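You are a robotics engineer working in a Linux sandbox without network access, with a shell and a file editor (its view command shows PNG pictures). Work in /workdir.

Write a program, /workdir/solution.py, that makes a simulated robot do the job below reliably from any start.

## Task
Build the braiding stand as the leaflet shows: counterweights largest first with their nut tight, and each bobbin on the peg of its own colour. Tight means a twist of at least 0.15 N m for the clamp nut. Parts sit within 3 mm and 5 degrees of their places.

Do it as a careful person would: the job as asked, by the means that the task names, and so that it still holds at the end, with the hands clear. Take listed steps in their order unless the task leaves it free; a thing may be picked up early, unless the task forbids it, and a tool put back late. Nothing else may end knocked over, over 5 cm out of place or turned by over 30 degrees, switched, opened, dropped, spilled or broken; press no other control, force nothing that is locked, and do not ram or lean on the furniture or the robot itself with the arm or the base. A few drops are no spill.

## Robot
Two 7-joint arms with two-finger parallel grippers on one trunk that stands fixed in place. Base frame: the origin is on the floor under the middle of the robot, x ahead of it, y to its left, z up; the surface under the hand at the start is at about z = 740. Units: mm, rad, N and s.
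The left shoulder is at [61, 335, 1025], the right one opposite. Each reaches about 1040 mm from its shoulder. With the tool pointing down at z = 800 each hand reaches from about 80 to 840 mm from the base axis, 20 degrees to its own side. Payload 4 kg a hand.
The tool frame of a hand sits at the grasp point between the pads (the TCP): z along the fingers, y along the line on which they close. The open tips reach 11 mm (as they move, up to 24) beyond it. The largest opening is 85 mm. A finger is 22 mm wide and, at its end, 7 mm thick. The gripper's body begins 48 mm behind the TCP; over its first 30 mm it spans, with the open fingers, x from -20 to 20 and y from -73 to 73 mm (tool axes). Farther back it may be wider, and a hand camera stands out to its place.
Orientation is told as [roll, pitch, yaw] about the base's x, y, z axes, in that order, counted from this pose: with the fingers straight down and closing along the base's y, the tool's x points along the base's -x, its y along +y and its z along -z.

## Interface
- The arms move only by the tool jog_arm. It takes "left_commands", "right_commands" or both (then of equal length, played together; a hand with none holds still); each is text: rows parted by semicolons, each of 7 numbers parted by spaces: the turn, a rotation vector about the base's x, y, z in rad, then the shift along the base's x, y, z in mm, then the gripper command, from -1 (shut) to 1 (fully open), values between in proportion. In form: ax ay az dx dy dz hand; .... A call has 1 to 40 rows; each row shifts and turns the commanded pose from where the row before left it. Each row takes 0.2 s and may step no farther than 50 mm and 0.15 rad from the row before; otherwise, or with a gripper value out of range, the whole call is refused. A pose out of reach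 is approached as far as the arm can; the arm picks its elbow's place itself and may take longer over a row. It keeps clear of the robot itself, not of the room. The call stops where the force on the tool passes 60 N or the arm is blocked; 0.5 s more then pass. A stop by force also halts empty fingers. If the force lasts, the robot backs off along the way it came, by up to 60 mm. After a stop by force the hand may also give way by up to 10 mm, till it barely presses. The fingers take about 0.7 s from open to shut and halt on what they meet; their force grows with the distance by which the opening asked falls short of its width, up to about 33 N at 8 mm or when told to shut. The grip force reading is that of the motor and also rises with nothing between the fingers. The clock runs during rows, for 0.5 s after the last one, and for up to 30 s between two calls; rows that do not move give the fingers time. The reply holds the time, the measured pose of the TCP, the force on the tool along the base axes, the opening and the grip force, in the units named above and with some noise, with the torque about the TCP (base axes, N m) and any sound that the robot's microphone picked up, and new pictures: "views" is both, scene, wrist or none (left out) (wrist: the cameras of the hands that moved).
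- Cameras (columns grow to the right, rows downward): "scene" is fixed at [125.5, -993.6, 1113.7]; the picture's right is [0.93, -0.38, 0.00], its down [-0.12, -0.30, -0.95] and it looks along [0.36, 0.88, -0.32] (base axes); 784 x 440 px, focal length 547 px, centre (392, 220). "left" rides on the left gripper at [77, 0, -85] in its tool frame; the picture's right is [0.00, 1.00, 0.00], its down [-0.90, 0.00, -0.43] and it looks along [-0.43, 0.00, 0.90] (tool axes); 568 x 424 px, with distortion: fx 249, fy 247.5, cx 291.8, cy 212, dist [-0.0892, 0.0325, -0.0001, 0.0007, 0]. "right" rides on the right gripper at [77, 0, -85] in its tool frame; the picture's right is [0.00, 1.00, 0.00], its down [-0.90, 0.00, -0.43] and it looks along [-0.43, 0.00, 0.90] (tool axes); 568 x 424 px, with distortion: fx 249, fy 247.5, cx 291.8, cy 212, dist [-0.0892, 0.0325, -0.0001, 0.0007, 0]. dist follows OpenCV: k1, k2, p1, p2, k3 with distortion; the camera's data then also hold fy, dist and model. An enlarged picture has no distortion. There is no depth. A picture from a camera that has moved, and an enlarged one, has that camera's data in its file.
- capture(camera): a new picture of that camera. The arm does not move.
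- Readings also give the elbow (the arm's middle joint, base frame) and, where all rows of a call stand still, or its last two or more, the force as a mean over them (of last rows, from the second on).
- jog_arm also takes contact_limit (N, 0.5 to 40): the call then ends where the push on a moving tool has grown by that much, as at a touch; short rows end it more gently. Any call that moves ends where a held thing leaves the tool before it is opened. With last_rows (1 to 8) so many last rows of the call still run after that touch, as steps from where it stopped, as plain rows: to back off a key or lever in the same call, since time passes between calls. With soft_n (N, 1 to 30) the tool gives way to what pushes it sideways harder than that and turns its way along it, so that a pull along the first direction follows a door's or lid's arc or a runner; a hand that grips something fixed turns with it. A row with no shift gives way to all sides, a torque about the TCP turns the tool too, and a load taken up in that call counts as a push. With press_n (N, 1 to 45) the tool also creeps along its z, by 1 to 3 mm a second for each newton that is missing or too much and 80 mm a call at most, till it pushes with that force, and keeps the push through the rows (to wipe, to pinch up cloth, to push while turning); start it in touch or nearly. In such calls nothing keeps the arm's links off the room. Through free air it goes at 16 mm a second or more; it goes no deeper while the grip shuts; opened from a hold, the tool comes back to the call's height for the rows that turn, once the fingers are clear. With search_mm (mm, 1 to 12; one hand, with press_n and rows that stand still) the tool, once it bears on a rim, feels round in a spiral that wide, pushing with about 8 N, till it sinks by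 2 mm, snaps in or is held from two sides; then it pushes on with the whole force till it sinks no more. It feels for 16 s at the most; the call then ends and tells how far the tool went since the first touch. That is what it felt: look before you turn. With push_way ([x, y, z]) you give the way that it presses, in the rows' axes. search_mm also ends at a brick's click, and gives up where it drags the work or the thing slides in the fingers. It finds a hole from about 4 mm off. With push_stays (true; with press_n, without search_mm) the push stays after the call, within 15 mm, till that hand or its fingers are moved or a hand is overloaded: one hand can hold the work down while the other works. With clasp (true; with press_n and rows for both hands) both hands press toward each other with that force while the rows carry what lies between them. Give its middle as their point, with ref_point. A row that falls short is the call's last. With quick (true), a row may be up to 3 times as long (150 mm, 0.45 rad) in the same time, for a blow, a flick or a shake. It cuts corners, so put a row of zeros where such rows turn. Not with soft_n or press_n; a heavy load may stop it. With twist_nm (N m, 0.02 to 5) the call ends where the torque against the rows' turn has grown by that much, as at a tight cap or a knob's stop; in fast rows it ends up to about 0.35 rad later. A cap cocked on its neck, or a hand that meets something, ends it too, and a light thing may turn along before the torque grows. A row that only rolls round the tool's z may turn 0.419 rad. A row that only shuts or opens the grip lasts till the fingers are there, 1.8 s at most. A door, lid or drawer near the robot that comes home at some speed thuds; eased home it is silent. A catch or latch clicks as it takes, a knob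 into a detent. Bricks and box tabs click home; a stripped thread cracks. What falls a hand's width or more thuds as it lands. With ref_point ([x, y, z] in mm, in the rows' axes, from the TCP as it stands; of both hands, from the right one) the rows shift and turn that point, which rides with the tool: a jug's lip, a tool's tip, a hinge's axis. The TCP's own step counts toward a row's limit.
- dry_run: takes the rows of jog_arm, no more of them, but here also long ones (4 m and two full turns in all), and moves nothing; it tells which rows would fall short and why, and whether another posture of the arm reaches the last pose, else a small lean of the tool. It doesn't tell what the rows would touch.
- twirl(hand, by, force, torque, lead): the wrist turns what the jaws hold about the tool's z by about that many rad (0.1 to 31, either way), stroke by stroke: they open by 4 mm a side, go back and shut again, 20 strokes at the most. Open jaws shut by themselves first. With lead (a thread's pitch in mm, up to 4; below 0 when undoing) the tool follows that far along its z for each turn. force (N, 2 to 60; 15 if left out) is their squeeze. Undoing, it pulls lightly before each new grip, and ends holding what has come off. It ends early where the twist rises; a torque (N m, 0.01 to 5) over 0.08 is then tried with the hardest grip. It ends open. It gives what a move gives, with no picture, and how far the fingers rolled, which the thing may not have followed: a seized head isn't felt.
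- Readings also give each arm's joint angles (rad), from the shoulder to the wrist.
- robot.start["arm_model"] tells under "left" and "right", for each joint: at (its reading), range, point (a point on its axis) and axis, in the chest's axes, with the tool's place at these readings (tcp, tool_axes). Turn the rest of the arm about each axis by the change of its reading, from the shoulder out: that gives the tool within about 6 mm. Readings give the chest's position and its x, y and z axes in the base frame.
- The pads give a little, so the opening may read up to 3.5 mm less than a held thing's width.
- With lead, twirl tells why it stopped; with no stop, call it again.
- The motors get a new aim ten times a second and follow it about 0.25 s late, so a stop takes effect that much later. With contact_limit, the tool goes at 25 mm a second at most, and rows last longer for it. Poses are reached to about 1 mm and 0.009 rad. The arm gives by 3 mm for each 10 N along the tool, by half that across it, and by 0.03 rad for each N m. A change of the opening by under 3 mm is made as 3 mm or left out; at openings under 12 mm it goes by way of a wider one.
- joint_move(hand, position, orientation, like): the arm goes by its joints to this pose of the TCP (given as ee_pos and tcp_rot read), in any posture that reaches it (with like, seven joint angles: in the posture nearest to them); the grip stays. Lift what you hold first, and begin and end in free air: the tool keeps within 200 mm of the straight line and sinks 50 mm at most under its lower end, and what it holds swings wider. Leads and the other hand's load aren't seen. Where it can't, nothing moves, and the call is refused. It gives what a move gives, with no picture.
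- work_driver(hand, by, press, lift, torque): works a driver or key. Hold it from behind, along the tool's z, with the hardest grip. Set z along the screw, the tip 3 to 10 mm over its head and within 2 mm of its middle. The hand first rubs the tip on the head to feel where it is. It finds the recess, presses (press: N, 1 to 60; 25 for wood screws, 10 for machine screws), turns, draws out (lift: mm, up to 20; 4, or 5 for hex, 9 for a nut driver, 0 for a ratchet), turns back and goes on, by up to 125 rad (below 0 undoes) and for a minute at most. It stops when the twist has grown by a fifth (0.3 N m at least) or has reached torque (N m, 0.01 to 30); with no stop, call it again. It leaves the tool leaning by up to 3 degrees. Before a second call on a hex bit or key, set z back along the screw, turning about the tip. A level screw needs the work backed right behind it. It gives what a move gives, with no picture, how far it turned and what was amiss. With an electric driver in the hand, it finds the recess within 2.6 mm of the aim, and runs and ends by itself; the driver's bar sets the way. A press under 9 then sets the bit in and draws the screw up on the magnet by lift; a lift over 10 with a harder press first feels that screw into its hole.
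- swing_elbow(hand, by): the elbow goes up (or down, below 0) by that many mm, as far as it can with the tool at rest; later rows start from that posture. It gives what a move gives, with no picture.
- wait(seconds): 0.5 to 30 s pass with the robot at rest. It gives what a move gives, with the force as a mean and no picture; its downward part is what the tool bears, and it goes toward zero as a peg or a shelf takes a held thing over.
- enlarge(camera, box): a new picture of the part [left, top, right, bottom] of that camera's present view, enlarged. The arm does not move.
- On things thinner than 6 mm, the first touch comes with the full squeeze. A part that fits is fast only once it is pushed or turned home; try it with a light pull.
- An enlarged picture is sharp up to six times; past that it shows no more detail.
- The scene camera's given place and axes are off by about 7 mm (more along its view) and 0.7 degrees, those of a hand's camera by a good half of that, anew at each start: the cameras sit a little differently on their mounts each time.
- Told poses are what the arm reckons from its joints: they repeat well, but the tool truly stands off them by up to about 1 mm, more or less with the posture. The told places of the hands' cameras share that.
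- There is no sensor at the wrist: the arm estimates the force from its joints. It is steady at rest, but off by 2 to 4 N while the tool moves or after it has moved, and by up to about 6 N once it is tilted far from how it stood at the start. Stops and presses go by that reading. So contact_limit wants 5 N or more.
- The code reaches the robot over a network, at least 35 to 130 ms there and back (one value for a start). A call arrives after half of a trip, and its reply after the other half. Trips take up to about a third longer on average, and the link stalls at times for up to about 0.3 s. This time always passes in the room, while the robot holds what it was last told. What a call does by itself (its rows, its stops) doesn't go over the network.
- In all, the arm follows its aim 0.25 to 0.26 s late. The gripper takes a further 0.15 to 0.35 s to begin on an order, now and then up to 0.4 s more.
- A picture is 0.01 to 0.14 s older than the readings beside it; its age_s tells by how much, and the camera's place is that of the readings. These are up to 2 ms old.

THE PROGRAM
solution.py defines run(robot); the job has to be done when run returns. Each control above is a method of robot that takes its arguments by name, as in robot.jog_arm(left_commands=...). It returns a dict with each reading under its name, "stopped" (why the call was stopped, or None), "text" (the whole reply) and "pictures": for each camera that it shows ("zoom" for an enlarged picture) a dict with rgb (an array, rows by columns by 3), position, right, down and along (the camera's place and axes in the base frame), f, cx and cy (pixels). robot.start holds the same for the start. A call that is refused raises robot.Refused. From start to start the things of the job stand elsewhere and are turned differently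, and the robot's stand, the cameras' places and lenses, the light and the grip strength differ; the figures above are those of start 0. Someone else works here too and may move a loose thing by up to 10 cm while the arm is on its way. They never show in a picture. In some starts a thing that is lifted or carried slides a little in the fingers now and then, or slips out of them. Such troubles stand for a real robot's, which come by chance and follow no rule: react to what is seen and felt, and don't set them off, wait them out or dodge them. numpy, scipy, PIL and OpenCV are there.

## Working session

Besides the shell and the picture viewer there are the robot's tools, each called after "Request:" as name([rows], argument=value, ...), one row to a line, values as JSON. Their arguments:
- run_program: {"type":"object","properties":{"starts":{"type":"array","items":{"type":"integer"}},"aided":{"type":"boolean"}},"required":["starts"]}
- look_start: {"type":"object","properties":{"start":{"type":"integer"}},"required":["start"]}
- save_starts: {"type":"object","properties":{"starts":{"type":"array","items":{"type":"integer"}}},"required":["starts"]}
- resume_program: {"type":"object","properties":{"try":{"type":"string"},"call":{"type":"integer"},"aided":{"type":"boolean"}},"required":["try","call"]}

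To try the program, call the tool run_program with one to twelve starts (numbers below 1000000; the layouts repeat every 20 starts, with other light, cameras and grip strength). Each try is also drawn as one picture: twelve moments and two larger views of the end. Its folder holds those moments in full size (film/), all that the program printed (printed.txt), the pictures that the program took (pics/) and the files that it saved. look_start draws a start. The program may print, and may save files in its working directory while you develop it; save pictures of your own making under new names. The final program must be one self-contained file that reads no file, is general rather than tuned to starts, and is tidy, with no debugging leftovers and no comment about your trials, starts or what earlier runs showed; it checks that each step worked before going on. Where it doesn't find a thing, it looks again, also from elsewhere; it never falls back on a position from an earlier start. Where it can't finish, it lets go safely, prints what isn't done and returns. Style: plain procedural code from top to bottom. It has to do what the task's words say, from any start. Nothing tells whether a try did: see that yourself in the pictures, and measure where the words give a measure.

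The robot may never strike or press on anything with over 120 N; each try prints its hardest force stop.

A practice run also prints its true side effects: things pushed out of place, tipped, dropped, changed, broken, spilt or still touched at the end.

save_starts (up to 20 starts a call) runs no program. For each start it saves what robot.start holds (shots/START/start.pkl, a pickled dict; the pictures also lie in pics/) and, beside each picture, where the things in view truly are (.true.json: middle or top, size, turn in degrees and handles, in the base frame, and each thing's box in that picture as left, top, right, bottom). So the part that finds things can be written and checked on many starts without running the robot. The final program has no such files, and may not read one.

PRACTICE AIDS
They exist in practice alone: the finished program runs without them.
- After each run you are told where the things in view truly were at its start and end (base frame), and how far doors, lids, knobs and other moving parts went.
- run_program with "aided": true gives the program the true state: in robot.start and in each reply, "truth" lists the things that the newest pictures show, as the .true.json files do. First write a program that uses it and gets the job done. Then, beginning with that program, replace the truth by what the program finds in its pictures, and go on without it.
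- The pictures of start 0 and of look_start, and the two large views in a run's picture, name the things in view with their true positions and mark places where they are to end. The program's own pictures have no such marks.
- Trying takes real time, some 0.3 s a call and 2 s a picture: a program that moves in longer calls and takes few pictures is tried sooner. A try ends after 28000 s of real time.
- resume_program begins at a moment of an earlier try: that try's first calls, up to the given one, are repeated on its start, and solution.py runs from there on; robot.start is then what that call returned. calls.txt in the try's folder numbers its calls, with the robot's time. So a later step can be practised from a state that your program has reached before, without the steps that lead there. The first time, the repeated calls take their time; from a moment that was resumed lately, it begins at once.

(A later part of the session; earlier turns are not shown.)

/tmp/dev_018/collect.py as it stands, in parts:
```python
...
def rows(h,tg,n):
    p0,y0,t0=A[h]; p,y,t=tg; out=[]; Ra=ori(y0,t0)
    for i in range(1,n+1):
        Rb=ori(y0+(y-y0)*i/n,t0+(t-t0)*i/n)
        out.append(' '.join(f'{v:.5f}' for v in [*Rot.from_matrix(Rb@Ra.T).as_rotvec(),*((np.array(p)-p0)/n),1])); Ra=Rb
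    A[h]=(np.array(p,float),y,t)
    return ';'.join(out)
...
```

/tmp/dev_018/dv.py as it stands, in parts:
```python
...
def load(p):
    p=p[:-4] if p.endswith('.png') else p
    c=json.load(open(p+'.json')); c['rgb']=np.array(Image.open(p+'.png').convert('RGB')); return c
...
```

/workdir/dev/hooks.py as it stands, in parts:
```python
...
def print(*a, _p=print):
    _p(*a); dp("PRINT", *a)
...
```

```bash
cd /workdir; for s in 0 1 2 3 6 8 9 13; do echo "#### $s"; grep -E "FALLEN|DROP|PRINT|RELAY" runs/021_start$s/dev.txt | grep -v "not a number" | sed -E 's/PRINT//; s/ +/ /g; s/: stopped in row.*//; s/stand leg//; s/leg rail//; s/FALLEN/F/; s/cpu [0-9.]+//' | grep -v "has left the f" | cut -c1-150 | awk '{k=$0; sub(/^\[[^]]*\]/,"",k); if(k!=p)print; p=k}' | head -$([ $s = 0 ] && echo 22 || echo 30); done
```

```text
#### 0
[51 t162] DROP INJECTED leg 2 1 of 15
[64 t179] F leg mid [ 479.7 -304.4 761.6] yaw 185 lean 99 score 0.96  TRUE d [ 0.3 -1.6 -1.6]  tilt 99
[93 t258] DROP INJECTED leg 3 3 of 21
[129 t323] F leg mid [ 405.5 -223.3 770.4] yaw 80 lean 82 score 0.92  TRUE d [ 0.5 1.3 -1.4]  tilt 83
[129 t323] plan leg 4 left -81.89982896290088 [-12.4 0. 156.8] [ 416.4 -159.8 792.1 80.3 0. ] [501.6 537.8 762.4 120. 8.1] cost 71 RELAY 
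[140 t370] DROP INJECTED leg 4 2 of 49
[157 t395] F leg mid [ 383.7 -287.8 764.4] yaw 81 lean 80 score 0.96  TRUE d [ 0.3 -0.2 -4.4]  tilt 83
[182 t452] DROP INJECTED rail 1 4 of 19
[215 t514] DROP INJECTED rail 2 9 of 22
[233 t546] F rail mid [ 425.7 -313.3 751.3] yaw 168 lean 0 score 0.55  TRUE d [ 5.3 -3.7 1.7]  tilt 90
[236 t551] F rail mid [ 434.6 -314.2 753.1] yaw 166 lean 0 score 0.37  TRUE d [-3.6 -2.8 -0.1]  tilt 90
[245 t570] F rail mid [ 433.3 -315.2 747. ] yaw 166 lean 0 score 0.38  TRUE d [-2.3 -1.8 6. ]  tilt 90
[248 t579] F rail mid [ 429.9 -315.9 753.6] yaw -191 lean 0 score 0.45  TRUE d [ 1.1 -1.1 -0.6]  tilt 90
[263 t606] F rail mid [ 431.6 -320.5 747. ] yaw -195 lean 0 score 0.38  TRUE d [-0.6 3.5 6. ]  tilt 90
[266 t611] F rail mid [ 429.9 -316.3 753.8] yaw -198 lean 0 score 0.44  TRUE d [ 1.1 -0.7 -0.8]  tilt 90
[278 t636] F rail mid [ 431.1 -318.6 747. ] yaw -15 lean 0 score 0.36  TRUE d [-0.1 1.6 6. ]  tilt 90
[281 t640] F rail mid [ 429.7 -316.5 754.1] yaw -199 lean 0 score 0.43  TRUE d [ 1.3 -0.5 -1.1]  tilt 90
[293 t662] F rail mid [ 432.7 -318.7 747. ] yaw -15 lean 0 score 0.36  TRUE d [-1.7 1.7 6. ]  tilt 90
[296 t667] F rail mid [ 432.1 -316.1 753.1] yaw -198 lean 0 score 0.45  TRUE d [-1.1 -0.9 -0.1]  tilt 90
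[302 t682] rail 2: the rail 2 is not where it seemed to be
[372 t824] F rail mid [ 425.8 -313.5 751.2] yaw 169 lean 0 score 0.45  TRUE d [ 5.2 -3.5 1.8]  tilt 90
[375 t829] F rail mid [ 433.3 -315. 747. ] yaw -12 lean 0 score 0.35  TRUE d [-2.3 -2. 6. ]  tilt 90
#### 1
[33 t124] DROP INJECTED leg 1 9 of 22
[46 t143] F leg mid [ 536.5 -134.1 776.5] yaw 94 lean 86 score 0.90  TRUE d [ 0.5 -0.9 -2.5]  tilt 86
[73 t192] leg 1: the base is not where it was
[97 t238] F leg mid [538.4 437.2 752.1] yaw -120 lean 90 score 0.96  TRUE d [ 0.6 0.8 -2.1]  tilt 90
[142 t329] DROP INJECTED leg 3 6 of 16
[155 t346] F leg mid [437.2 -47.4 776.4] yaw 115 lean 89 score 0.91  TRUE d [-0.2 0.4 -2.4]  tilt 90
[203 t429] DROP INJECTED leg 4 4 of 16
[216 t442] F leg mid [ 480. -168.3 765. ] yaw -66 lean 101 score 0.79  TRUE d [ 0. -2.7 2. ]  tilt 77
[222 t457] leg 4: the fingers shut to 19.6 mm on the leg 4
[236 t477] F leg mid [ 479.9 -171.4 768.2] yaw 115 lean 76 score 0.94  TRUE d [ 0.1 -0.6 -1.2]  tilt 77
[262 t533] DROP INJECTED rail 1 3 of 35
[298 t603] DROP INJECTED rail 2 7 of 21
[310 t627] rail 2: no hand can bring the rail 2 to its place
[323 t627] Not done: rail 2
#### 2
[36 t133] DROP INJECTED leg 1 11 of 21
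[49 t146] F leg mid [614. -81. 775.6] yaw 110 lean 91 score 0.92  TRUE d [ 1. -1. -1.6]  tilt 90
[92 t235] DROP INJECTED leg 3 4 of 18
[105 t249] F leg mid [ 536.3 -229.5 753.9] yaw -1 lean 88 score 0.69  TRUE d [-1.3 2.5 -3.9]  tilt 90
[105 t249] leg 3: no hand can bring the leg 3 to its place
[118 t249] Not done: leg 3, leg 4, rail 1, rail 2
#### 3
[36 t139] DROP INJECTED leg 1 4 of 29
[72 t214] DROP INJECTED leg 2 2 of 15
[116 t292] DROP INJECTED leg 3 11 of 18
[129 t305] F leg mid [374.2 -61.7 750.3] yaw 105 lean 91 score 0.90  TRUE d [ 0.8 -0.3 -0.3]  tilt 90
[153 t358] DROP INJECTED leg 4 4 of 21
[166 t372] F leg mid [ 564.7 -312.8 750.7] yaw -63 lean 90 score 0.77  TRUE d [-1.7 -1.2 -0.7]  tilt 90
[172 t387] leg 4: the fingers shut to 20.0 mm on the leg 4
[186 t406] F leg mid [ 567.7 -309.9 750.9] yaw 114 lean 90 score 0.94  TRUE d [ 0.3 -1.1 -0.9]  tilt 90
[212 t455] DROP INJECTED rail 1 5 of 22
[246 t520] DROP INJECTED rail 2 8 of 20
[270 t564] The braiding stand is built.
#### 6
[50 t157] DROP INJECTED leg 2 3 of 15
[63 t175] F leg mid [622.2 -15.2 771.4] yaw -66 lean 95 score 0.78  TRUE d [-1.2 0.2 2.6]  tilt 84
[63 t175] plan leg 2 right -109.91512273683902 [-16.7 0. 128.9] [638.7 -51.9 784.7 294.2 -15. ] [ 601.1 -480. 766.7 180. -19.9] cost 14 RELAY 
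[69 t199] leg 2: the fingers shut to 19.5 mm on the leg 2
[83 t215] F leg mid [528.3 154.7 850.9] yaw 152 lean 9 score -0.69 
[86 t225] F leg mid [530. 227.2 833.6] yaw 155 lean 46 score -0.96 
[120 t287] F leg mid [624. -15.1 774. ] yaw -67 lean 97 score 0.75  TRUE d [-2. 1.1 0. ]  tilt 84
[120 t287] plan leg 2 right -96.93284049248952 [-13.5 0. 133.4] [641.7 -56.1 782.1 293.4 0. ] [ 596.6 -480. 763.5 180. -6.9] cost 16 RELAY 
[128 t314] leg 2: the fingers shut to 19.5 mm on the leg 2
[142 t332] F leg mid [440.7 86.4 854. ] yaw 28 lean 20 score -0.85 
[145 t340] F leg mid [528.4 226.4 845.8] yaw -99 lean 28 score -0.92 
[151 t351] F leg mid [525.8 176.8 853.1] yaw -149 lean 16 score -0.73 
[154 t360] F leg mid [530.2 226.1 819. ] yaw 172 lean 44 score -0.63 
[184 t411] F leg mid [624.1 -13.6 774.7] yaw 113 lean 83 score 0.95  TRUE d [-0.1 0.6 -0.7]  tilt 84
[184 t411] plan leg 2 right -83.11593198865859 [-12.4 0. 156.5] [598.7 45.7 795. 113.2 0. ] [ 573.5 -480. 762.4 180. 6.9] cost 26 RELAY 
[210 t470] F leg mid [ 639.9 -479.6 750.1] yaw 0 lean 91 score 0.74  TRUE d [-0.9 0.6 -0.1]  tilt 90
[210 t470] plan leg 2 right 90.81594878644579 [ 16.5 0. 134.8] [ 684.9 -479.3 766. 180.4 0. ] [ 595.2 -480. 766.5 0. 0.8] cost 25 RELAY 
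[216 t489] leg 2: the fingers shut to 19.5 mm on the leg 2
[234 t515] F leg mid [ 639.4 -479. 750.3] yaw -180 lean 90 score 0.94  TRUE d [-0.4 0. -0.3]  tilt 90
[261 t556] F leg mid [ 598.3 -485. 750.7] yaw 182 lean 90 score 0.95  TRUE d [-1.3 -0. -0.7]  tilt 90
[289 t622] DROP INJECTED leg 3 2 of 19
[338 t706] F leg mid [549.4 175. 816.9] yaw -76 lean 57 score -0.94 
[341 t711] F leg mid [536.1 91.3 841.4] yaw -39 lean 14 score -0.34  TRUE d [32.9 18.7 -1.4]  tilt 0
[352 t734] F leg mid [ 620.8 -113. 846.4] yaw 82 lean 0 score 0.70  TRUE d [ 4.2 3. -11.4]  tilt 14
[357 t747] leg 3: the right arm stopped 28 mm short
[400 t820] F leg mid [654.4 -94.8 846.9] yaw -132 lean 0 score 0.66  TRUE d [-23.4 -17.2 -11.9]  tilt 16
[409 t840] DROP INJECTED leg 4 8 of 15
[422 t860] F leg mid [593.8 -16.9 776.5] yaw -17 lean 92 score 0.83  TRUE d [-0.8 0.9 -2.5]  tilt 90
[422 t860] plan leg 4 right 91.89747455976274 [ 17.1 0. 134.4] [636.8 -30.2 792.1 162.8 0. ] [ 595.6 -480. 767.1 0. 1.9] cost 21 RELAY 
[447 t914] F leg mid [ 643.3 -479.4 750.4] yaw -180 lean 90 score 0.97  TRUE d [-1.3 -0.6 -0.4]  tilt 90
#### 8
[35 t124] DROP INJECTED leg 1 3 of 24
[48 t143] F leg mid [ 552.4 -315.3 758.6] yaw 155 lean 95 score 0.96  TRUE d [ 0.6 0.3 -2.6]  tilt 96
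[76 t210] DROP INJECTED leg 2 4 of 16
[111 t277] DROP INJECTED leg 3 7 of 22
[124 t294] F leg mid [ 680.8 -129. 750.3] yaw 88 lean 91 score 0.95  TRUE d [ 0.2 0. -0.3]  tilt 90
[136 t311] F leg mid [549.8 -78.4 839. ] yaw 136 lean 39 score -0.80  TRUE d [23.2 35.4 1. ]  tilt 0
[139 t318] F leg mid [552.1 -66.4 832.4] yaw -128 lean 23 score -0.85  TRUE d [20.9 23.4 7.6]  tilt 0
[168 t364] F leg mid [ 551.3 -283.6 830. ] yaw 199 lean 0 score 0.44 
[171 t373] F leg mid [ 506.3 -395.5 759.4] yaw -60 lean 83 score 0.66  TRUE d [ 1.7 -1.5 -9.4]  tilt 90
[171 t373] leg 3: no hand can bring the leg 3 to its place
[211 t577] Not done: leg 3, leg 4, rail 1, rail 2
#### 9
[33 t124] DROP INJECTED leg 1 9 of 23
[48 t147] F leg mid [572.4 -27.3 773.4] yaw 113 lean 86 score 0.89  TRUE d [ 1.6 -1.7 0.6]  tilt 87
[67 t183] leg 1: the leg 1 does not show on its seat
[79 t198] F leg mid [621.7 194.4 768.8] yaw -121 lean 76 score 0.79  TRUE d [ 1.3 0.6 -3.8]  tilt 102
[85 t214] leg 1: the fingers shut to 20.0 mm on the leg 1
[99 t234] F leg mid [386.5 46. 808.4] yaw -2 lean 46 score -0.04 
[102 t240] F leg mid [449. 45.6 758.7] yaw 86 lean 83 score -0.13 
[110 t254] F leg mid [457.1 91.7 755.7] yaw 89 lean 86 score -0.27  TRUE d [48.9 -9.7 20.3] round stand base tilt 0
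[113 t263] F leg mid [456.8 91.8 754.6] yaw 87 lean 87 score -0.25  TRUE d [49.2 -9.8 21.4] round stand base tilt 0
[119 t274] F leg mid [622.7 194.3 768. ] yaw 59 lean 104 score 0.95  TRUE d [ 0.3 0.7 -3. ]  tilt 102
[119 t274] plan leg 1 right -118.59511551976067 [-17.1 0. 110.7] [635.2 215. 779.7 58.8 -15. ] [ 569.3 -480. 767.1 180. -28.6] cost 100 RELAY 
[145 t332] F leg mid [ 593.3 -480.2 750.4] yaw 180 lean 90 score 0.95  TRUE d [-1.3 0.2 -0.4]  tilt 90
[170 t401] DROP INJECTED leg 2 6 of 15
[183 t418] F leg mid [552. 4.8 774.4] yaw 133 lean 89 score 0.92  TRUE d [ 1. -0.8 -0.4]  tilt 90
[188 t434] leg 2: the right arm stopped 24 mm short
[245 t545] F leg mid [554.1 2.8 774.2] yaw 136 lean 88 score 0.92  TRUE d [-2.1 1.2 -0.2]  tilt 90
[245 t545] leg 4: no hand can bring the leg 4 to its place
[259 t545] Not done: leg 4, rail 1, rail 2
#### 13
[33 t126] DROP INJECTED leg 1 10 of 24
[64 t192] DROP INJECTED leg 2 3 of 17
[77 t206] F leg mid [620.3 -52.7 773.2] yaw 85 lean 73 score 0.94  TRUE d [ 0.7 -2.3 -0.2]  tilt 72
[194 t349] leg 2: the leg 2 does not go in
[217 t386] F leg mid [ 539.2 -484.7 751.1] yaw -59 lean 90 score 0.74  TRUE d [-1.2 0.7 -1.1]  tilt 90
[226 t398] F leg mid [ 467. -217.7 750. ] yaw -195 lean 90 score 0.97  TRUE d [-1. -0.3 -0. ]  tilt 90
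[232 t411] leg 2: the fingers shut to 19.8 mm on the leg 2
[250 t438] F leg mid [ 539.5 -483.5 750.6] yaw 121 lean 90 score 0.93  TRUE d [-0.5 0.5 -0.6]  tilt 90
[283 t521] DROP INJECTED leg 3 1 of 37
[302 t552] F leg mid [ 534.7 -479.8 751.6] yaw 121 lean 90 score 0.91  TRUE d [-0.7 -0.2 -1.6]  tilt 90
[327 t614] DROP INJECTED leg 4 1 of 19
[340 t630] F leg mid [ 673.5 -166.8 768.9] yaw -101 lean 89 score 0.70  TRUE d [0.5 2.8 0.1]  tilt 90
[346 t642] leg 4: the fingers shut to 19.5 mm on the leg 4
[360 t659] F leg mid [ 674.7 -164. 769.7] yaw 79 lean 91 score 0.95  TRUE d [-0.7 0. -0.7]  tilt 90
[392 t728] DROP INJECTED rail 1 12 of 32
[444 t838] The braiding stand is built.
```

```bash
cd /workdir; cat > dev/sh.sh <<'E'
#!/bin/bash
# sh.sh RUN FROM TO : compact log
awk -v a=$2 -v b=$3 '{n=substr($1,2)+0} n>=a && n<=b' /workdir/runs/$1/dev.txt | sed -E 's/ q \[[^]]*\]//; s/ +/ /g; s/\[ /[/g; s/ cpu [0-9.]+//; s/jog_arm/j/; s/stopped in row/row/; s/\((left|right) hand\)//; s/; the commanded.*//; s/contact_limit/cl/; s/ t[0-9]+\]/]/' | grep -v -E "^\[[0-9]+\] j . 1 " | cut -c1-${4:-170}
E
chmod +x dev/sh.sh; grep -n "DROP INJECTED rail 2" runs/021_start6/dev.txt; dev/sh.sh 021_start6 508 558 | grep -v "j r 2 "
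```

```text
751:[512 t1045] DROP INJECTED rail 2 8 of 21
[508] j r 7 {'cl': 10} [409.1 -272.8 765. ] F [-0.5 1. -1.1] gap 39.7 
[509] fit rail foot [408.9 -273.2 740. ] d [0.1 0.3 -0. ] rot [-0. 0. 0.] edge 0.92
[509] fit rail foot [408.5 -273.2 739.4] d [0.4 -0.1 -0.6] rot [-0. -0.1 -0. ] edge 0.84
[510] j r 5 [408.6 -272.9 798.3] F [-0.9 -0.2 -1.4] gap 25.9 
[510] route 3 [977.3 977.3 977.3]
[512] j r 11 [439.4 -149.1 977.4] F [0. 0.3 -0.7] gap 41.9 
[512] text: heard: thud
[512] DROP INJECTED rail 2 8 of 21
[513] PRINT rail 2: the rail has left the fingers
[515] j r 5 [440. -149.4 1026.9] F [-0.7 0.9 -1.6] gap 32.6 
[515] look at [530.8 28.6 864.2] right [486.8 -5.4 942.6 217.7 15. ]
[517] j r 5 [486.4 -5.5 942.1] F [-2.1 1.3 -2.1] gap 32.6 
[518] base True [532.92, 70.44, 764.14, -3.42] d [-0.37, -0.08, -0.08, -0.08]
[518] fit rail foot [530.3 26.2 850.1] d [1.6 1.7 -0. ] rot [-0. 0. 0.3] edge 0.02
[518] seated rail 2 False
[518] ==== STEP rail 2
[518] look at [439.3 -150.1 760. ] right [435.3 -152. 966.6 206. 0. ]
[520] j r 4 [435.2 -151.8 966.6] F [-1.4 0.5 0. ] gap 85.1 
[521] plan rail 2 right 0 [0. 0. 25.5] [444.7 -206.6 765.5 194. 0. ] [530.4 28.5 875.6 176.6 0. ] cost 17
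[523] j r 4 [444.1 -206.2 830.2] F [-0.9 0.7 -0.4] gap 85.1 
[524] fit rail foot [443. -206.2 740. ] d [-1. 0.4 0. ] rot [-0. -0. 1.6] edge 0.62
[527] j r 7 {'cl': 10} [447.2 -204.7 766.1] F [-0.6 0. -1. ] gap 40.0 
[528] PRINT rail 2: the fingers shut to 29.1 mm on the rail 2
[530] j r 5 [446.8 -204.4 815.8] F [-0.7 0.6 -0.2] gap 32.6 
[530] look at [530.4 28.5 864.1] right [486.4 -5.5 942.6 217.7 15. ]
[532] j r 5 [487. -5.8 942.7] F [-1. 0.3 0. ] gap 32.6 
[533] base True [533.48, 70.38, 764.16, -3.43] d [0.56, -0.06, 0.02, -0.01]
[533] fit rail foot [531.1 30.9 850.2] d [-1.6 -1.8 -0. ] rot [0. -0. 0.3] edge 0.02
[533] seated rail 2 False
[533] ==== STEP rail 2
[533] look at [444.7 -206.6 760. ] right [440.5 -208. 966.6 198.5 0. ]
[535] j r 5 [440.9 -208.5 966.3] F [-1.2 1.1 -1.8] gap 85.1 
[536] plan rail 2 right 4 [-4.7 0. 26.2] [448.6 -204.6 766.2 196. 4. ] [535.7 28.2 876.4 176.6 4. ] cost 20
[538] j r 3 [447.7 -204.6 831.3] F [-1.4 0.1 -1. ] gap 85.1 
[539] fit rail foot [443.4 -207.2 740. ] d [-1.3 0.6 0. ] rot [-0. -0. 1.4] edge 0.64
[543] j r 7 {'cl': 10} [447.7 -206.1 765.7] F [-0.9 1.6 -0.3] gap 40.3 
[544] fit rail foot [441.1 -208.3 740. ] d [2.5 0.3 0. ] rot [-0. -0. 0.5] edge 0.21
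[544] fit rail foot [446. -207.7 745.1] d [-2.4 0.8 5.1] rot [-0. 2. -0.2] edge 0.43
[545] j r 5 [447.4 -206.1 798.4] F [0.1 0.8 -0.8] gap 28.8 
[545] route 3 [978.2 978.2 978.2]
[547] j r 19 [536.5 27.8 977.6] F [-0.6 -0.2 -1. ] gap 28.8 
[548] fit rail foot [535. 27.2 958.2] d [-1.2 -0.1 1.6] rot [-0. 0.7 0.1] edge 0.43
[548] held True lean 0.3 TRUE d [-0.5 0.1 3.5] tilt 19
[548] base True [532.93, 70.33, 764.17, -3.36] d [-0.55, -0.05, 0.01, 0.07]
[551] j r 32 {'cl': 7} [536.6 27.6 928.6] F [-0.5 -0.1 -3.2] gap 25.9 row 14 : TOUCH
[551] lowered, left 52.4 foot off [-1.3 0.3 52.4]
[552] text: the right tool went since the first touch: [0.1, -1.1, -17.6]
[553] j r 15 {'cl': 7} [537.8 27.8 872.2] F [-0.1 0.4 9.3] gap 25.9 
[553] lowered, left -4.0 foot off [-2.5 -0.1 -4. ]
[555] j r 6 [536.7 26.3 909.3] F [-1.1 0.4 -0.4] gap 32.6 
[556] j r 3 [537.7 28. 917.1] F [-1.5 0.5 -1.1] gap 32.6 
[556] fit rail foot [531. 28.6 850.2] d [-0.5 -0.2 0. ] rot [0. -0. -0.7] edge 0.56
[556] seated rail 2 True
[558] j r 12 [490.3 -499.1 1085.1] F [-1.4 0.4 -1.8] gap 32.6 
[558] PRINT The braiding stand is built.
[558] END calls 558
```

```bash
cd /workdir; cat > dev/mont.py <<'E'
"""mont.py RUN pattern... : montage of fit images / N = full log picture of call N"""
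import sys,glob,cv2,pickle,numpy as np
run=sys.argv[1]; ims=[]; L=None
for p in sys.argv[2:]:
    if '/' in p: run,p=p.split('/'); L=None
    if p.isdigit():
        L=L or {n:r for n,_,r in pickle.load(open(f'/workdir/runs/{run}/log.pkl','rb'))}
        im=[v for k,v in L[int(p)]['pictures'].items()][0]['rgb'][...,::-1].copy()
        im=(255*(im/255.)**0.75).astype(np.uint8); ims.append(im)
    else:
        for f in sorted(glob.glob(f'/workdir/runs/{run}/fit_{p}*')): ims.append(cv2.imread(f))
ims=[cv2.resize(i,None,fx=min(1,424/i.shape[0],480/i.shape[1]),fy=min(1,424/i.shape[0],480/i.shape[1]),interpolation=cv2.INTER_AREA) for i in ims]
cols=3 if len(ims)!=4 else 2; rows=[]
for k in range(0,len(ims),cols):
    h=max(i.shape[0] for i in ims[k:k+cols]); rows.append(np.hstack([np.pad(i,((0,h-i.shape[0]),(0,4),(0,0))) for i in ims[k:k+cols]]))
w=max(r.shape[1] for r in rows); cv2.imwrite('/tmp/a.png',np.vstack([np.pad(r,((0,4),(0,w-r.shape[1]),(0,0))) for r in rows]))
E
python3 dev/mont.py 021_start6 524_ 548_ 556_ 021_start0/233 021_start1/310 021_start6/352
```

```text
(no output)
```

View /tmp/a.png

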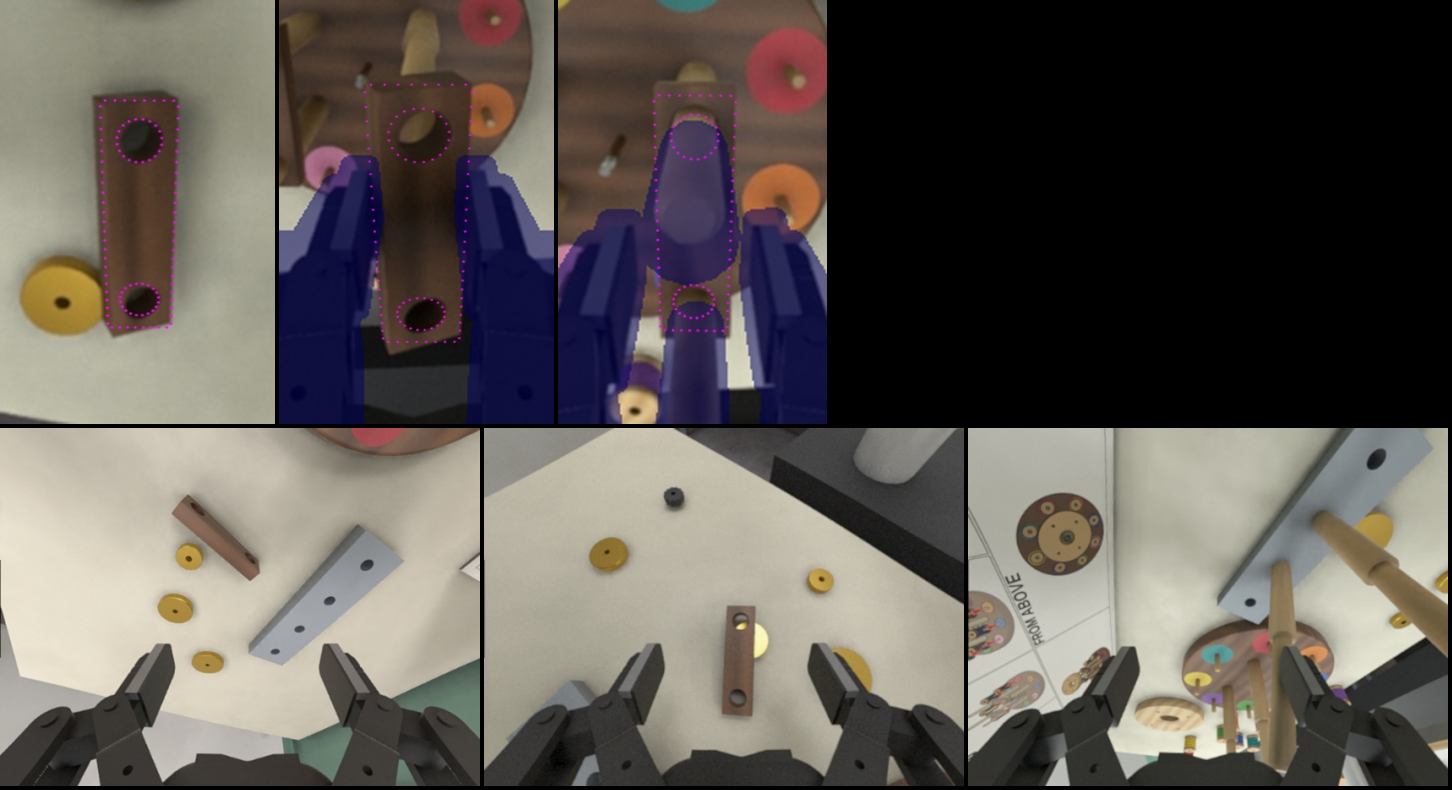

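```bash
cd /workdir; dev/sh.sh 021_start9 48 67 | grep -v "j . 2 "; echo; dev/sh.sh 021_start9 183 200 | grep -v "j . 2 "; echo; dev/sh.sh 021_start13 77 104| grep -v "j . 2 "; grep lowered runs/021_start13/dev.txt | sed -n 2,14p | cut -c1-70; echo;  dev/sh.sh 021_start1 46 73| grep -v "j . 2 "
```

```text
[48] FALLEN leg mid [572.4 -27.3 773.4] yaw 113 lean 86 score 0.89 TRUE d [1.6 -1.7 0.6] stand leg tilt 87
[48] plan leg 1 left 56.05874137077109 [10.4 0. 162. ] [545.1 38.4 788.6 292.5 -30. ] [533.3 115.4 912. 240.9 56.1] cost 23
[50] j l 4 [544.4 37.7 854.1] F [-0.8 -2.8 0.8] gap 85.1 
[53] j l 6 {'cl': 10} [545.8 37.9 789.9] F [-0.1 -1.5 6.4] gap 27.5 
[55] j l 7 [545.6 38.3 836.9] F [1.1 -2.4 0.3] gap 13.7 
[55] route 3 [990.4 990.4 965.4]
[57] j l 29 [532.3 114. 966.1] F [-1.5 -0.6 0.3] gap 13.7 
[58] fit leg foot [537.8 123.6 800.8] d [0.9 -0.1 -3.6] rot [-0. -0.6 -0.4] edge 0.69
[58] fit leg foot [528.4 102.5 800.9] d [0.1 1.9 1.5] rot [0. 0.3 4. ] edge 0.36
[58] fit leg foot [536.4 121.4 773. ] d [-6.3 -0.4 -0.4] rot [-0. 2. -1.6] edge 0.47
[58] fit leg foot [536.6 121.7 774.9] d [-1.1 -0.4 1.8] rot [-0. 0.5 -1.8] edge 0.51
[58] fit leg foot [538.1 124.5 787.5] d [-2.4 -0.4 3.1] rot [-0. 1.2 -2.7] edge 0.47
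[58] fit leg foot [537.8 123.6 797.1] d [0.5 -0.2 1.2] rot [-0. 0.2 -2.4] edge 0.74
[58] fit leg foot [537.8 123.6 798.3] d [0.4 -0.1 -0.2] rot [-0. -0.2 -1.4] edge 0.72
[58] fit leg foot [538.4 124.7 793.9] d [-0.2 -0.2 0.9] rot [-0. 0.2 0.9] edge 0.67
[58] fit leg foot [538.4 124.6 795.7] d [0.6 -0.2 -0.2] rot [-0. -0.2 1.2] edge 0.67
[58] fit leg foot [539.6 126.4 782. ] d [-0.5 -0. -0. ] rot [0. 0.2 -0.4] edge 0.74
[58] fit leg foot [548.1 141. 775.2] d [-1.2 0.3 1.9] rot [0. 0.9 -1.7] edge 0.68
[58] fit leg foot [548.6 142.3 776.3] d [-1. 0. -0.1] rot [-0. 0.5 0.1] edge 0.91
[58] held True SLID [-11.5 0. 32.9] lean 9.4 TRUE d [5.6 -0.4 26.9] tilt 1
[58] base True [505.97, 81.95, 764.03, 0.91] d [0.0, 0.0, 0.0, 0.0]
[65] j l 10 {'cl': 7} [538.3 122. 936. ] F [-1.5 -0.6 3. ] gap 13.7 
[65] lowered, left -6.3 foot off [0.2 0.3 -6.3]
[67] j l 7 [537.6 122.1 996.1] F [-2.9 0.6 0.8] gap 20.9 
[67] fit leg foot [540.4 127.8 750. ] d [-3.9 0.2 -0. ] rot [0.2 0.1 0. ] edge 0.18
[67] seated leg 1 False
[67] PRINT leg 1: the leg 1 does not show on its seat
[67] look at [538.3 124.5 930. ] left [524.8 93.9 1020.2 246.2 0. ]

[183] FALLEN leg mid [552. 4.8 774.4] yaw 133 lean 89 score 0.92 TRUE d [1. -0.8 -0.4] stand leg tilt 90
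[183] plan leg 2 right 51.37263830489495 [15.9 0. 167.7] [499.5 61.9 791.1 312.5 -38. ] [549.8 28. 917.7 308.4 51.4] cost 125
[183] route 2 [881.8 856.1]
[185] j r 29 [498.2 62.6 855.3] F [1.4 -2.9 0.6] gap 85.1 
[188] j r 6 {'cl': 10} [503.2 61.2 814.8] F [1.7 -0.8 -0.1] gap 28.8 row 4 : TOUCH
[188] PRINT leg 2: the right arm stopped 24 mm short: row 4 : the force on the tool changed by as much as was asked
[190] j r 5 [502.9 61.2 864.8] F [2.1 -1.9 -1.5] gap 28.8 
[190] look at [539.9 40.5 930. ] right [560.6 14.2 1020.2 308. 0. ]
[190] route 2 [1020.2 1020.2]
[192] j r 10 [560.9 13.9 1020. ] F [2.2 -0.6 -1.7] gap 28.8 
[193] base True [506.44, 81.67, 764.0, 0.88] d [0.13, -0.33, -0.04, 0.02]
[193] fit leg foot [542.6 39.8 750. ] d [1.9 1.7 -0. ] rot [0. -0.2 0. ] edge 0.34
[193] seated leg 2 False
[193] ==== STEP leg 2
[193] look at [612.8 -61.5 760. ] right [614.8 -65.5 966.6 296.3 0. ]
[195] j r 3 [614.6 -65.7 966.4] F [2.3 -2. 0.1] gap 85.1 
[196] plan leg 2 right 0 [0. 0. 162.5] [629.7 -146.8 907.5 295. 0. ] [540.1 40.2 912.5 295.9 0. ] cost 7
[199] fit leg foot [628.1 -143.9 745. ] d [-3.3 -0.2 0. ] rot [0.1 0.1 -0. ] edge 0.93

[77] FALLEN leg mid [620.3 -52.7 773.2] yaw 85 lean 73 score 0.94 TRUE d [0.7 -2.3 -0.2] stand leg tilt 72
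[77] plan leg 2 left 43.43116351850543 [13.4 0. 149.1] [624.9 -0.1 802.9 265. -30. ] [570.1 -2.8 899.2 238.4 43.4] cost 54
[79] j r 11 [488.9 -500.6 1085.5] F [2.1 0. -2.5] gap 85.1 
[79] route 2 [1085. 867.9]
[81] j l 16 [624.7 1.3 867.9] F [-0.7 -0.9 -0.4] gap 85.1 
[84] j l 6 {'cl': 10} [624.7 -0.2 803.2] F [-2.8 0.3 -0.5] gap 28.5 
[86] j l 7 [624. 0.3 853.1] F [-1.7 -0.1 -0.3] gap 14.1 
[86] route 3 [978.4 978.4 953.4]
[88] j l 20 [570. -3.8 953.2] F [-0.6 -0.9 0.8] gap 14.1 
[89] fit leg foot [578.3 9.2 801.9] d [-2.4 -0.2 -2.3] rot [0. 1.1 -0.5] edge 0.64
[89] fit leg foot [563.7 -13.4 804.8] d [-2. -0.6 2.9] rot [-0. 0.9 -1.1] edge 0.41
[89] fit leg foot [577.2 6. 805.2] d [-1.1 0.6 -1.5] rot [0. 0.1 2.3] edge 0.40
[89] fit leg foot [578. 8.9 808.2] d [0.7 -0.3 -1.2] rot [0. -0.2 1.2] edge 0.42
[89] fit leg foot [580.3 12.6 809.7] d [0.1 -0.2 -2.4] rot [0. -0.3 2.1] edge 0.38
[89] fit leg foot [581.8 15.4 809.7] d [-0.1 -0.5 -2.2] rot [0. -0.4 0.3] edge 0.48
[89] fit leg foot [578. 8.1 798.5] d [-0. 0.2 0.4] rot [0. -0.1 -0.6] edge 0.71
[89] fit leg foot [579.4 10.2 809.5] d [0.2 0.2 -0.6] rot [0. -0.2 -1.9] edge 0.93
[89] fit leg foot [583.9 17.4 791.4] d [0.5 0.2 -1.3] rot [0. -0.2 -0.9] edge 0.79
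[89] fit leg foot [589.9 28.5 783.9] d [2.7 -0.6 -1.3] rot [-0. -1. 0.6] edge 0.41
[89] fit leg foot [581.7 17.3 771.2] d [1.7 -1.6 -0.2] rot [-0. -0.4 6.3] edge 0.53
[89] fit leg foot [583.9 18. 772.2] d [0.4 -0.2 0.7] rot [0. -0.6 -0.1] edge 0.52
[89] held True SLID [6.5 0.2 -1.3] lean 1.8 TRUE d [0.6 0.8 -6.5] tilt 1
[89] base True [545.45, 51.4, 764.02, -1.74] d [0.1, -0.15, -0.04, -0.13]
[90] j l 4 [570.5 -1.6 915.4] F [1.2 0. 1.6] gap 14.1 
[96] j l 11 {'cl': 7} [571.1 -2.4 915. ] F [-0.2 -2.2 1.2] gap 14.1 row 4 : TOUCH
[96] lowered, left 20.5 foot off [-0.8 2.1 20.5]
[100] fit leg foot [576.8 9.2 809.7] d [0.5 -1. -0.4] rot [-0. -0. 0.2] edge 0.85
[100] fit leg foot [576.8 8.9 806. ] d [1. -0.8 2.5] rot [-0. -0.2 0. ] edge 0.82
[100] fit leg foot [574.6 4.4 771.4] d [-1.5 -0.4 -1.5] rot [-0. 0.6 -2. ] edge 0.31
[100] fit leg foot [574.6 4.4 770.5] d [-0.1 -0.4 -2.2] rot [-0. -0.1 -2.2] edge 0.24
[100] fit leg foot [574.3 5.4 772.4] d [-0.2 -1.2 1. ] rot [-0. 0.2 -3.7] edge 0.57
[100] fit leg foot [575.6 5.5 794. ] d [-0.8 -0.1 2.2] rot [-0. 0.3 -0.8] edge 0.70
[100] fit leg foot [576.3 6. 803. ] d [0.6 0.3 -3.6] rot [0. -0.6 1.1] edge 0.89
[100] fit leg foot [577.4 7.9 811.7] d [1.1 0.2 2.1] rot [-0. -0.4 -0.1] edge 0.70
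[100] fit leg foot [577.5 9.5 781.6] d [1.4 -0.6 -0.7] rot [0. -0.8 -2. ] edge 0.88
[100] fit leg foot [583.2 16.5 776.6] d [-0.8 0.5 -0.1] rot [0. 0.3 -3. ] edge 0.65
[100] fit leg foot [583.4 17.9 771.6] d [-2.6 -0.1 1. ] rot [0. 0.6 -0.7] edge 0.43
[100] fit leg foot [581.9 16.8 792.4] d [-0.9 -0.7 0.6] rot [-0. 0.4 1.2] edge 0.44
[100] fit leg foot [583.7 19.4 771.2] d [-0.3 -0.6 -0. ] rot [-0. 0.2 0.9] edge 0.33
[100] held True SLID [0.9 -0.8 -2.5] lean 0.2 TRUE d [0.8 0.8 -3. ] tilt 2
[100] base True [545.31, 51.69, 764.0, -1.62] d [-0.15, 0.29, -0.02, 0.12]
[101] j l 4 [570.8 -1.9 919.2] F [-0.8 -0.4 0.7] gap 14.1 
[104] j l 10 {'cl': 7} [571.7 -2.3 915.1] F [-0.4 -0.4 0.7] gap 14.1 row 4 : TOUCH
[104] lowered, left 16.5 foot off [0.5 0.9 16.5]
[96 t243] lowered, left 20.5 foot off [-0.8  2.1 20.5]
[104 t255] lowered, left 16.5 foot off [ 0.5  0.9 16.5]
[111 t262] lowered, left 14.2 foot off [ 0.7 -0.2 14.2]
[122 t274] lowered, left 13.8 foot off [-1.  -0.9 13.8]
[133 t285] lowered, left 14.2 foot off [ 0.2  0.5 14.2]
[144 t296] lowered, left 14.1 foot off [-1.  -0.9 14.1]
[151 t304] lowered, left 14.1 foot off [ 1.8  0.  14.1]
[158 t311] lowered, left 13.8 foot off [-2.5  0.5 13.8]
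[167 t321] lowered, left 14.0 foot off [ 0.8  1.  14. ]
[175 t329] lowered, left 14.0 foot off [-1.3 -1.  14. ]
[182 t336] lowered, left 14.1 foot off [ 1.1 -0.7 14.1]
[193 t348] lowered, left 13.9 foot off [-0.7  0.4 13.9]
[269 t488] lowered, left 0.5 foot off [-1.2  0.2  0.5]

[46] FALLEN leg mid [536.5 -134.1 776.5] yaw 94 lean 86 score 0.90 TRUE d [0.5 -0.9 -2.5] stand leg tilt 86
[46] look at [524.7 -152.4 760. ] right [408. -59.4 903. 141.5 45. ]
[46] route 3 [928. 928. 903.]
[48] j r 25 [408. -60.4 902.8] F [2.6 -0.3 0.1] gap 85.2 
[49] stray [[616.0, -394.0, 755.0]]
[49] look at [616.4 -394.3 755. ] right [596.2 -379.6 879.1 143.9 0. ]
[49] route 3 [993.2 993.2 879.1]
[51] j r 14 [597.2 -378.7 880. ] F [-0.1 2.2 0.9] gap 85.2 
[52] stray [[491.0, -243.0, 755.0]]
[54] j r 6 [489.7 -500.1 1086.1] F [-0.1 1. 1.7] gap 85.2 
[56] j l 4 [439.7 330.1 1085.7] F [0.1 -0.4 0.8] gap 85.2 
[57] stray []
[59] j l 4 [490.3 498.9 1085.4] F [-1.7 0.3 -0.6] gap 85.2 
[61] j r 4 [440.6 -329.3 1085. ] F [0.9 -0.7 1.6] gap 85.2 
[62] plan leg 1 right 55.94480053378214 [10.3 0. 142. ] [532.8 -83.1 790.5 274.1 -30. ] [511.3 1.4 892. 272.1 55.9] cost 33
[64] j r 14 [532.6 -83.4 854.7] F [0.6 1.3 1.1] gap 85.2 
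[68] j r 6 {'cl': 10} [532.3 -83.2 790.6] F [2.9 0.4 1.9] gap 28.0 
[70] j r 7 [532.9 -83.6 839.7] F [0.9 1.2 0.2] gap 13.6 
[70] route 3 [971.5 971.5 946.5]
[72] j r 22 [511.1 1.3 946.9] F [-0.1 0.2 0.7] gap 13.6 
[73] fit leg foot [511.4 14.1 800.8] d [-1.8 0.2 -3.3] rot [0. -0.3 1. ] edge 0.90
[73] fit leg foot [512.1 -14.6 806.5] d [-1.9 -0. -0.6] rot [0. 0.7 0.1] edge 0.49
[73] fit leg foot [511.5 11.5 810. ] d [-1. 0.3 0.6] rot [0. 0.4 0.2] edge 0.41
[73] fit leg foot [511.6 10.9 789.7] d [-1.3 0.2 4.4] rot [0. 1.3 2.4] edge 0.64
[73] fit leg foot [511.6 11.6 793.3] d [-0.3 0.3 2.8] rot [0. 0.4 3.5] edge 0.67
[73] fit leg foot [511.5 14.1 799.7] d [-0.4 0.4 3.7] rot [0. 0.7 3.1] edge 0.95
[73] fit leg foot [511.4 14.1 800.1] d [0.1 0.3 1.2] rot [0. 0.2 2.4] edge 0.93
[73] fit leg foot [510.8 21.4 798.7] d [-0. -0.1 -0.7] rot [-0. -0.1 1.7] edge 0.76
[73] fit leg foot [510.7 21.6 799.4] d [3.3 -0.2 -0.4] rot [-0. -1.1 2. ] edge 0.75
[73] fit leg foot [510.4 39.9 793.2] d [-1.4 -0. 0.3] rot [0. 0.5 -0.2] edge 0.69
[73] fit leg foot [510.4 39.3 793.2] d [0.7 0. 0.2] rot [0. -0.3 -0.4] edge 0.67
[73] fit leg foot [512.8 31.2 812.5] d [-0.3 2.2 4.7] rot [0. 0.7 -4.8] edge 0.70
[73] held True SLID [-1.7 0.2 3.4] lean 0.5 TRUE d [-0.2 0.1 2.2] tilt 0
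[73] base False [479.44, -31.43, 764.05, 2.11] d [0.0, 0.0, 0.0, 0.0]
[73] PRINT leg 1: the base is not where it was
```

```bash
cd /workdir; python3 dev/mont.py 021_start9 58 058_ 021_start13/89 089_ 021_start1/73 073_
```

```text
(no output)
```

View /tmp/a.png

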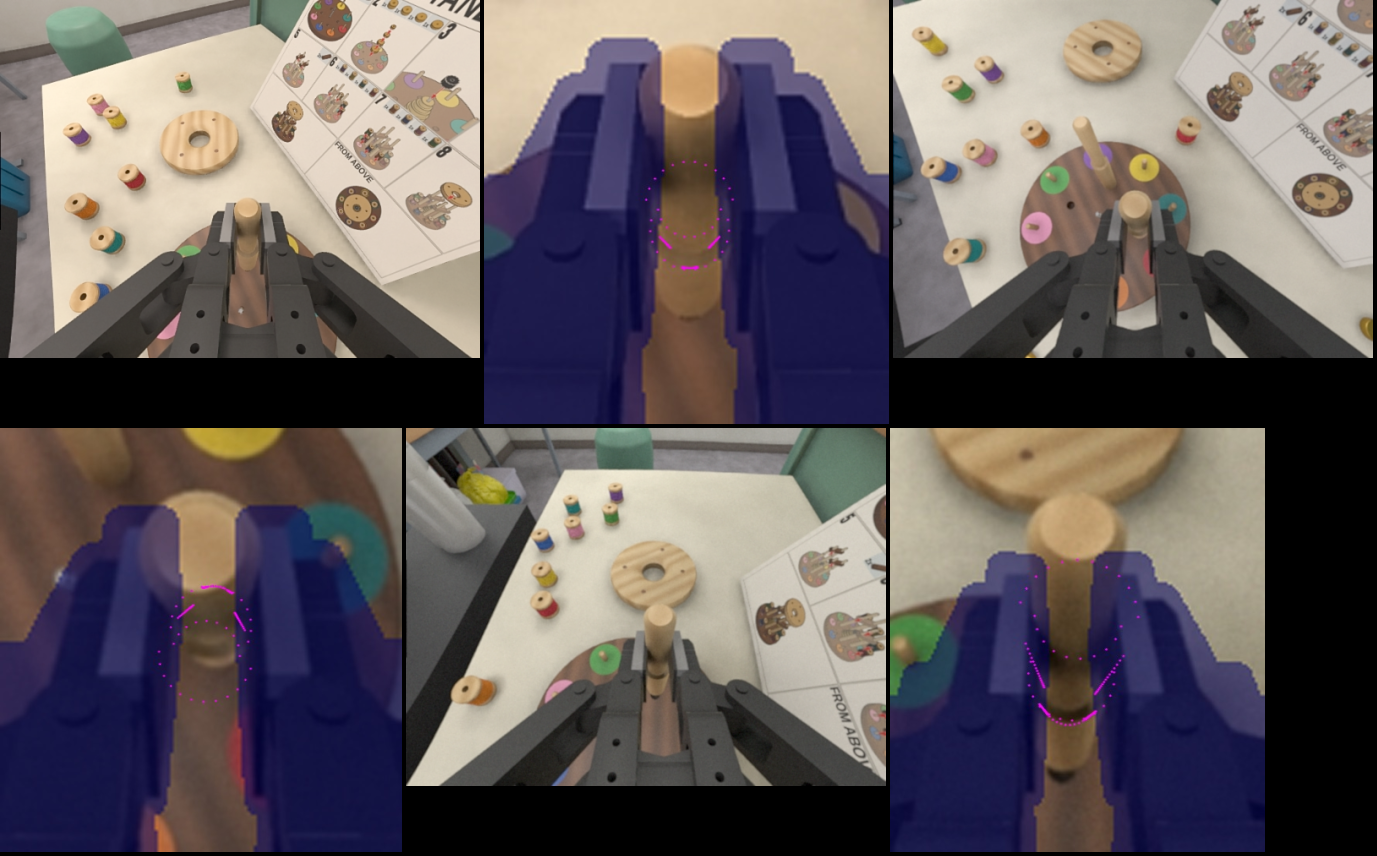

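```bash
cd /workdir; for s in 0 1 2 3 6 8 9 13; do echo "#### $s"; grep -E "plan leg|lowered|held |PRINT leg|seated leg" runs/021_start$s/dev.txt | grep -v "not a number" | awk '
/plan leg/ {t=$7+0; if ($7 ~ /\./) {printf "\n%s tilt %.0f %s:", $1, t, ($0 ~ /RELAY/ ? "RELAY":""); on=1} else on=0; next}
on && /lowered/ {printf " L%s", $5}
on && /held/ && !seen[$1]++ && h++>=0 {s=$0; if (sub(/.*lean/,"",s)) {sub(/cpu.*/,"",s); gsub(/ +/," ",s); gsub(/TRUE d/,"",s); if (length(s)>0 && c[on NR]++==0 && shown!=t) {printf " (%s)", s; shown=t}}}
on && /seated leg .* True/ {printf " OK"; on=0}
on && /PRINT/ {s=$0; sub(/.*: /,"",s); printf " !%s", substr(s,1,30); on=0}'; echo; done
```

```text
#### 0

[64 tilt 61 : ( 0.3  [-0.5 0.1 0.9] tilt 1 ) L-1.4 OK
[129 tilt -82 RELAY: !the leg has left the fingers
[157 tilt 50 : ( 2.6  [1.1 1.1 2. ] tilt 2 ) L-2.0 OK
#### 1

[62 tilt 56 : ( 0.5  [-0.2 0.1 2.2] tilt 0 ) !the base is not where it was
[97 tilt 60 : ( 2.1  [ 0.7 -0.5 2.5] tilt 2 ) L-2.4 OK
[155 tilt 59 : ( 0.9  [-0.5 0.3 0.7] tilt 1 ) L13.3 L14.1 L-0.1 OK
[216 tilt 63 : !the fingers shut to 19.6 mm on
[236 tilt 61 : ( 0.9  [-0.1 0.2 0.1] tilt 1 ) L-0.4 OK
#### 2

[49 tilt 61 : ( 0.4  [0.3 0.1 2.1] tilt 1 ) L-1.6 OK
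#### 3

[129 tilt 61 : ( 0.4  [0.7 0.1 2.7] tilt 1 ) L-2.3 OK
[166 tilt 60 : !the fingers shut to 20.0 mm on
[186 tilt 60 : ( 0.1  [ 0.4 -0.8 2.4] tilt 0 ) L-2.3 OK
#### 6

[63 tilt -110 RELAY: !the fingers shut to 19.5 mm on
[120 tilt -97 RELAY: !the fingers shut to 19.5 mm on
[184 tilt -83 RELAY: ( 86.9  [ 0.5 -0.6 -0.7] tilt 87 )
[210 tilt 91 RELAY: !the fingers shut to 19.5 mm on
[234 tilt -38 : !the leg has left the fingers
[261 tilt -38 : ( 1.0  [ 0.6 -0.5 0. ] tilt 1 ) L-0.2 OK
[422 tilt 92 RELAY: ( 85.7  [0.8 0.7 2. ] tilt 88 )
[447 tilt -38 : ( 0.5  [ 0.9 0.1 -0.4] tilt 0 ) L-0.2 OK
#### 8

[51 tilt 57 : ( 1.6  [-0.5 0.8 1.9] tilt 1 ) L-1.6 OK
#### 9

[48 tilt 56 : ( 9.4  [ 5.6 -0.4 26.9] tilt 1 ) L-6.3 !the leg 1 does not show on its
[79 tilt 61 : !the fingers shut to 20.0 mm on
[119 tilt -119 RELAY: ( 88.7  [-1.3 0.1 -0.7] tilt 89 )
[145 tilt 52 : ( 0.4  [ 0.5 -0.3 1.4] tilt 0 ) L-2.0 OK
[183 tilt 51 : !the force on the tool changed 
#### 13

[77 tilt 43 : ( 1.8  [ 0.6 0.8 -6.5] tilt 1 ) L20.5 L16.5 L14.2 L13.8 L14.2 L14.1 L14.1 L13.8 L14.0 L14.0 L14.1 L13.9 !the leg 2 does not go in
[226 tilt 60 : !the fingers shut to 19.8 mm on
[250 tilt 60 : ( 0.2  [-0.3 -0.2 -0.2] tilt 1 ) L0.5 OK
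[271 tilt 60 : !the leg has left the fingers
[302 tilt 60 : ( 0.3  [-0. 0.4 2.5] tilt 0 ) L-2.3 OK
[340 tilt -37 : !the fingers shut to 19.5 mm on
[360 tilt -39 : ( 0.6  [1.3 0.7 1.1] tilt 1 ) L-0.7 OK
```

```bash
cd /workdir; grep -h "lowered" runs/019_*/dev.txt runs/020_*/dev.txt | awk '{print int($5<0?$5-0.5:$5+0.5)}' | sort -n | uniq -c | tr '\n' ';'; echo; 
python3 - <<'E'
import glob,re,collections
d=collections.defaultdict(list); seat=collections.defaultdict(list); gaps=collections.defaultdict(list)
for f in glob.glob('/workdir/runs/020_*/dev.txt')+glob.glob('/workdir/runs/019_*/dev.txt'):
    L=open(f).read().split('\n')
    for i,l in enumerate(L[:-2]):
        if 'fit ' in L[i+1] and 'fit ' in L[i+2] and 'jog_arm' in l and float(l.split('gap ')[1].split()[0])<80 and "contact_limit': 10" in L[i-1]:
            k=re.search(r'fit (.*) foot',L[i+1])[1].split()[-1]; d[k].append(float(L[i+1].split('edge ')[1][:4])); gaps[re.search(r'fit (.*) foot',L[i+1])[1]].append(float(l.split('gap ')[1].split()[0]))
        if 'seated' in L[i+1] and 'True' in L[i+1]:
            k=re.search(r'fit (.*) foot',l)[1].split()[-1]; seat[k].append(float(l.split('edge ')[1][:4]))
for k in d: print('grip',k,len(d[k]),sorted(d[k])[:8])
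for k in seat: print('seat',k,len(seat[k]),sorted(seat[k])[:8], sorted(seat[k])[len(seat[k])//2])
for k in gaps: print(k,min(gaps[k]),max(gaps[k]))
E
```

```text
      1 -3;      4 -2;     60 -1;    209 0;      5 1;      3 2;      2 5;     18 6;      2 7;      7 15;      5 16;      1 23;      3 24;      2 25;      2 26;      3 34;      1 58;
grip weight 69 [0.81, 0.82, 0.83, 0.84, 0.85, 0.85, 0.85, 0.86]
grip nut 21 [0.29, 0.33, 0.64, 0.66, 0.7, 0.7, 0.71, 0.75]
grip leg 61 [0.61, 0.62, 0.72, 0.73, 0.76, 0.76, 0.77, 0.78]
grip rail 31 [0.68, 0.73, 0.76, 0.77, 0.77, 0.78, 0.81, 0.84]
grip bobbin 134 [0.38, 0.4, 0.4, 0.44, 0.47, 0.48, 0.49, 0.5]
grip top 14 [0.78, 0.85, 0.9, 0.91, 0.95, 0.95, 0.96, 0.96]
seat weight 64 [0.66, 0.66, 0.66, 0.7, 0.7, 0.71, 0.73, 0.74] 0.84
seat nut 18 [0.6, 0.62, 0.74, 0.75, 0.78, 0.79, 0.81, 0.83] 0.84
seat leg 60 [0.71, 0.74, 0.76, 0.79, 0.79, 0.8, 0.8, 0.81] 0.87
seat rail 30 [0.57, 0.59, 0.6, 0.62, 0.64, 0.68, 0.68, 0.68] 0.74
seat bobbin 114 [0.61, 0.67, 0.67, 0.71, 0.73, 0.76, 0.77, 0.79] 0.89
seat top 14 [0.89, 0.91, 0.91, 0.93, 0.94, 0.94, 0.94, 0.95] 0.95
largest weight 50.3 52.0
large weight 42.4 44.2
small weight 34.7 36.0
smallest weight 26.9 28.2
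nut 25.5 26.1
leg 13.4 14.1
rail 25.9 26.1
bobbin 34.8 36.1
top 59.2 60.9
```

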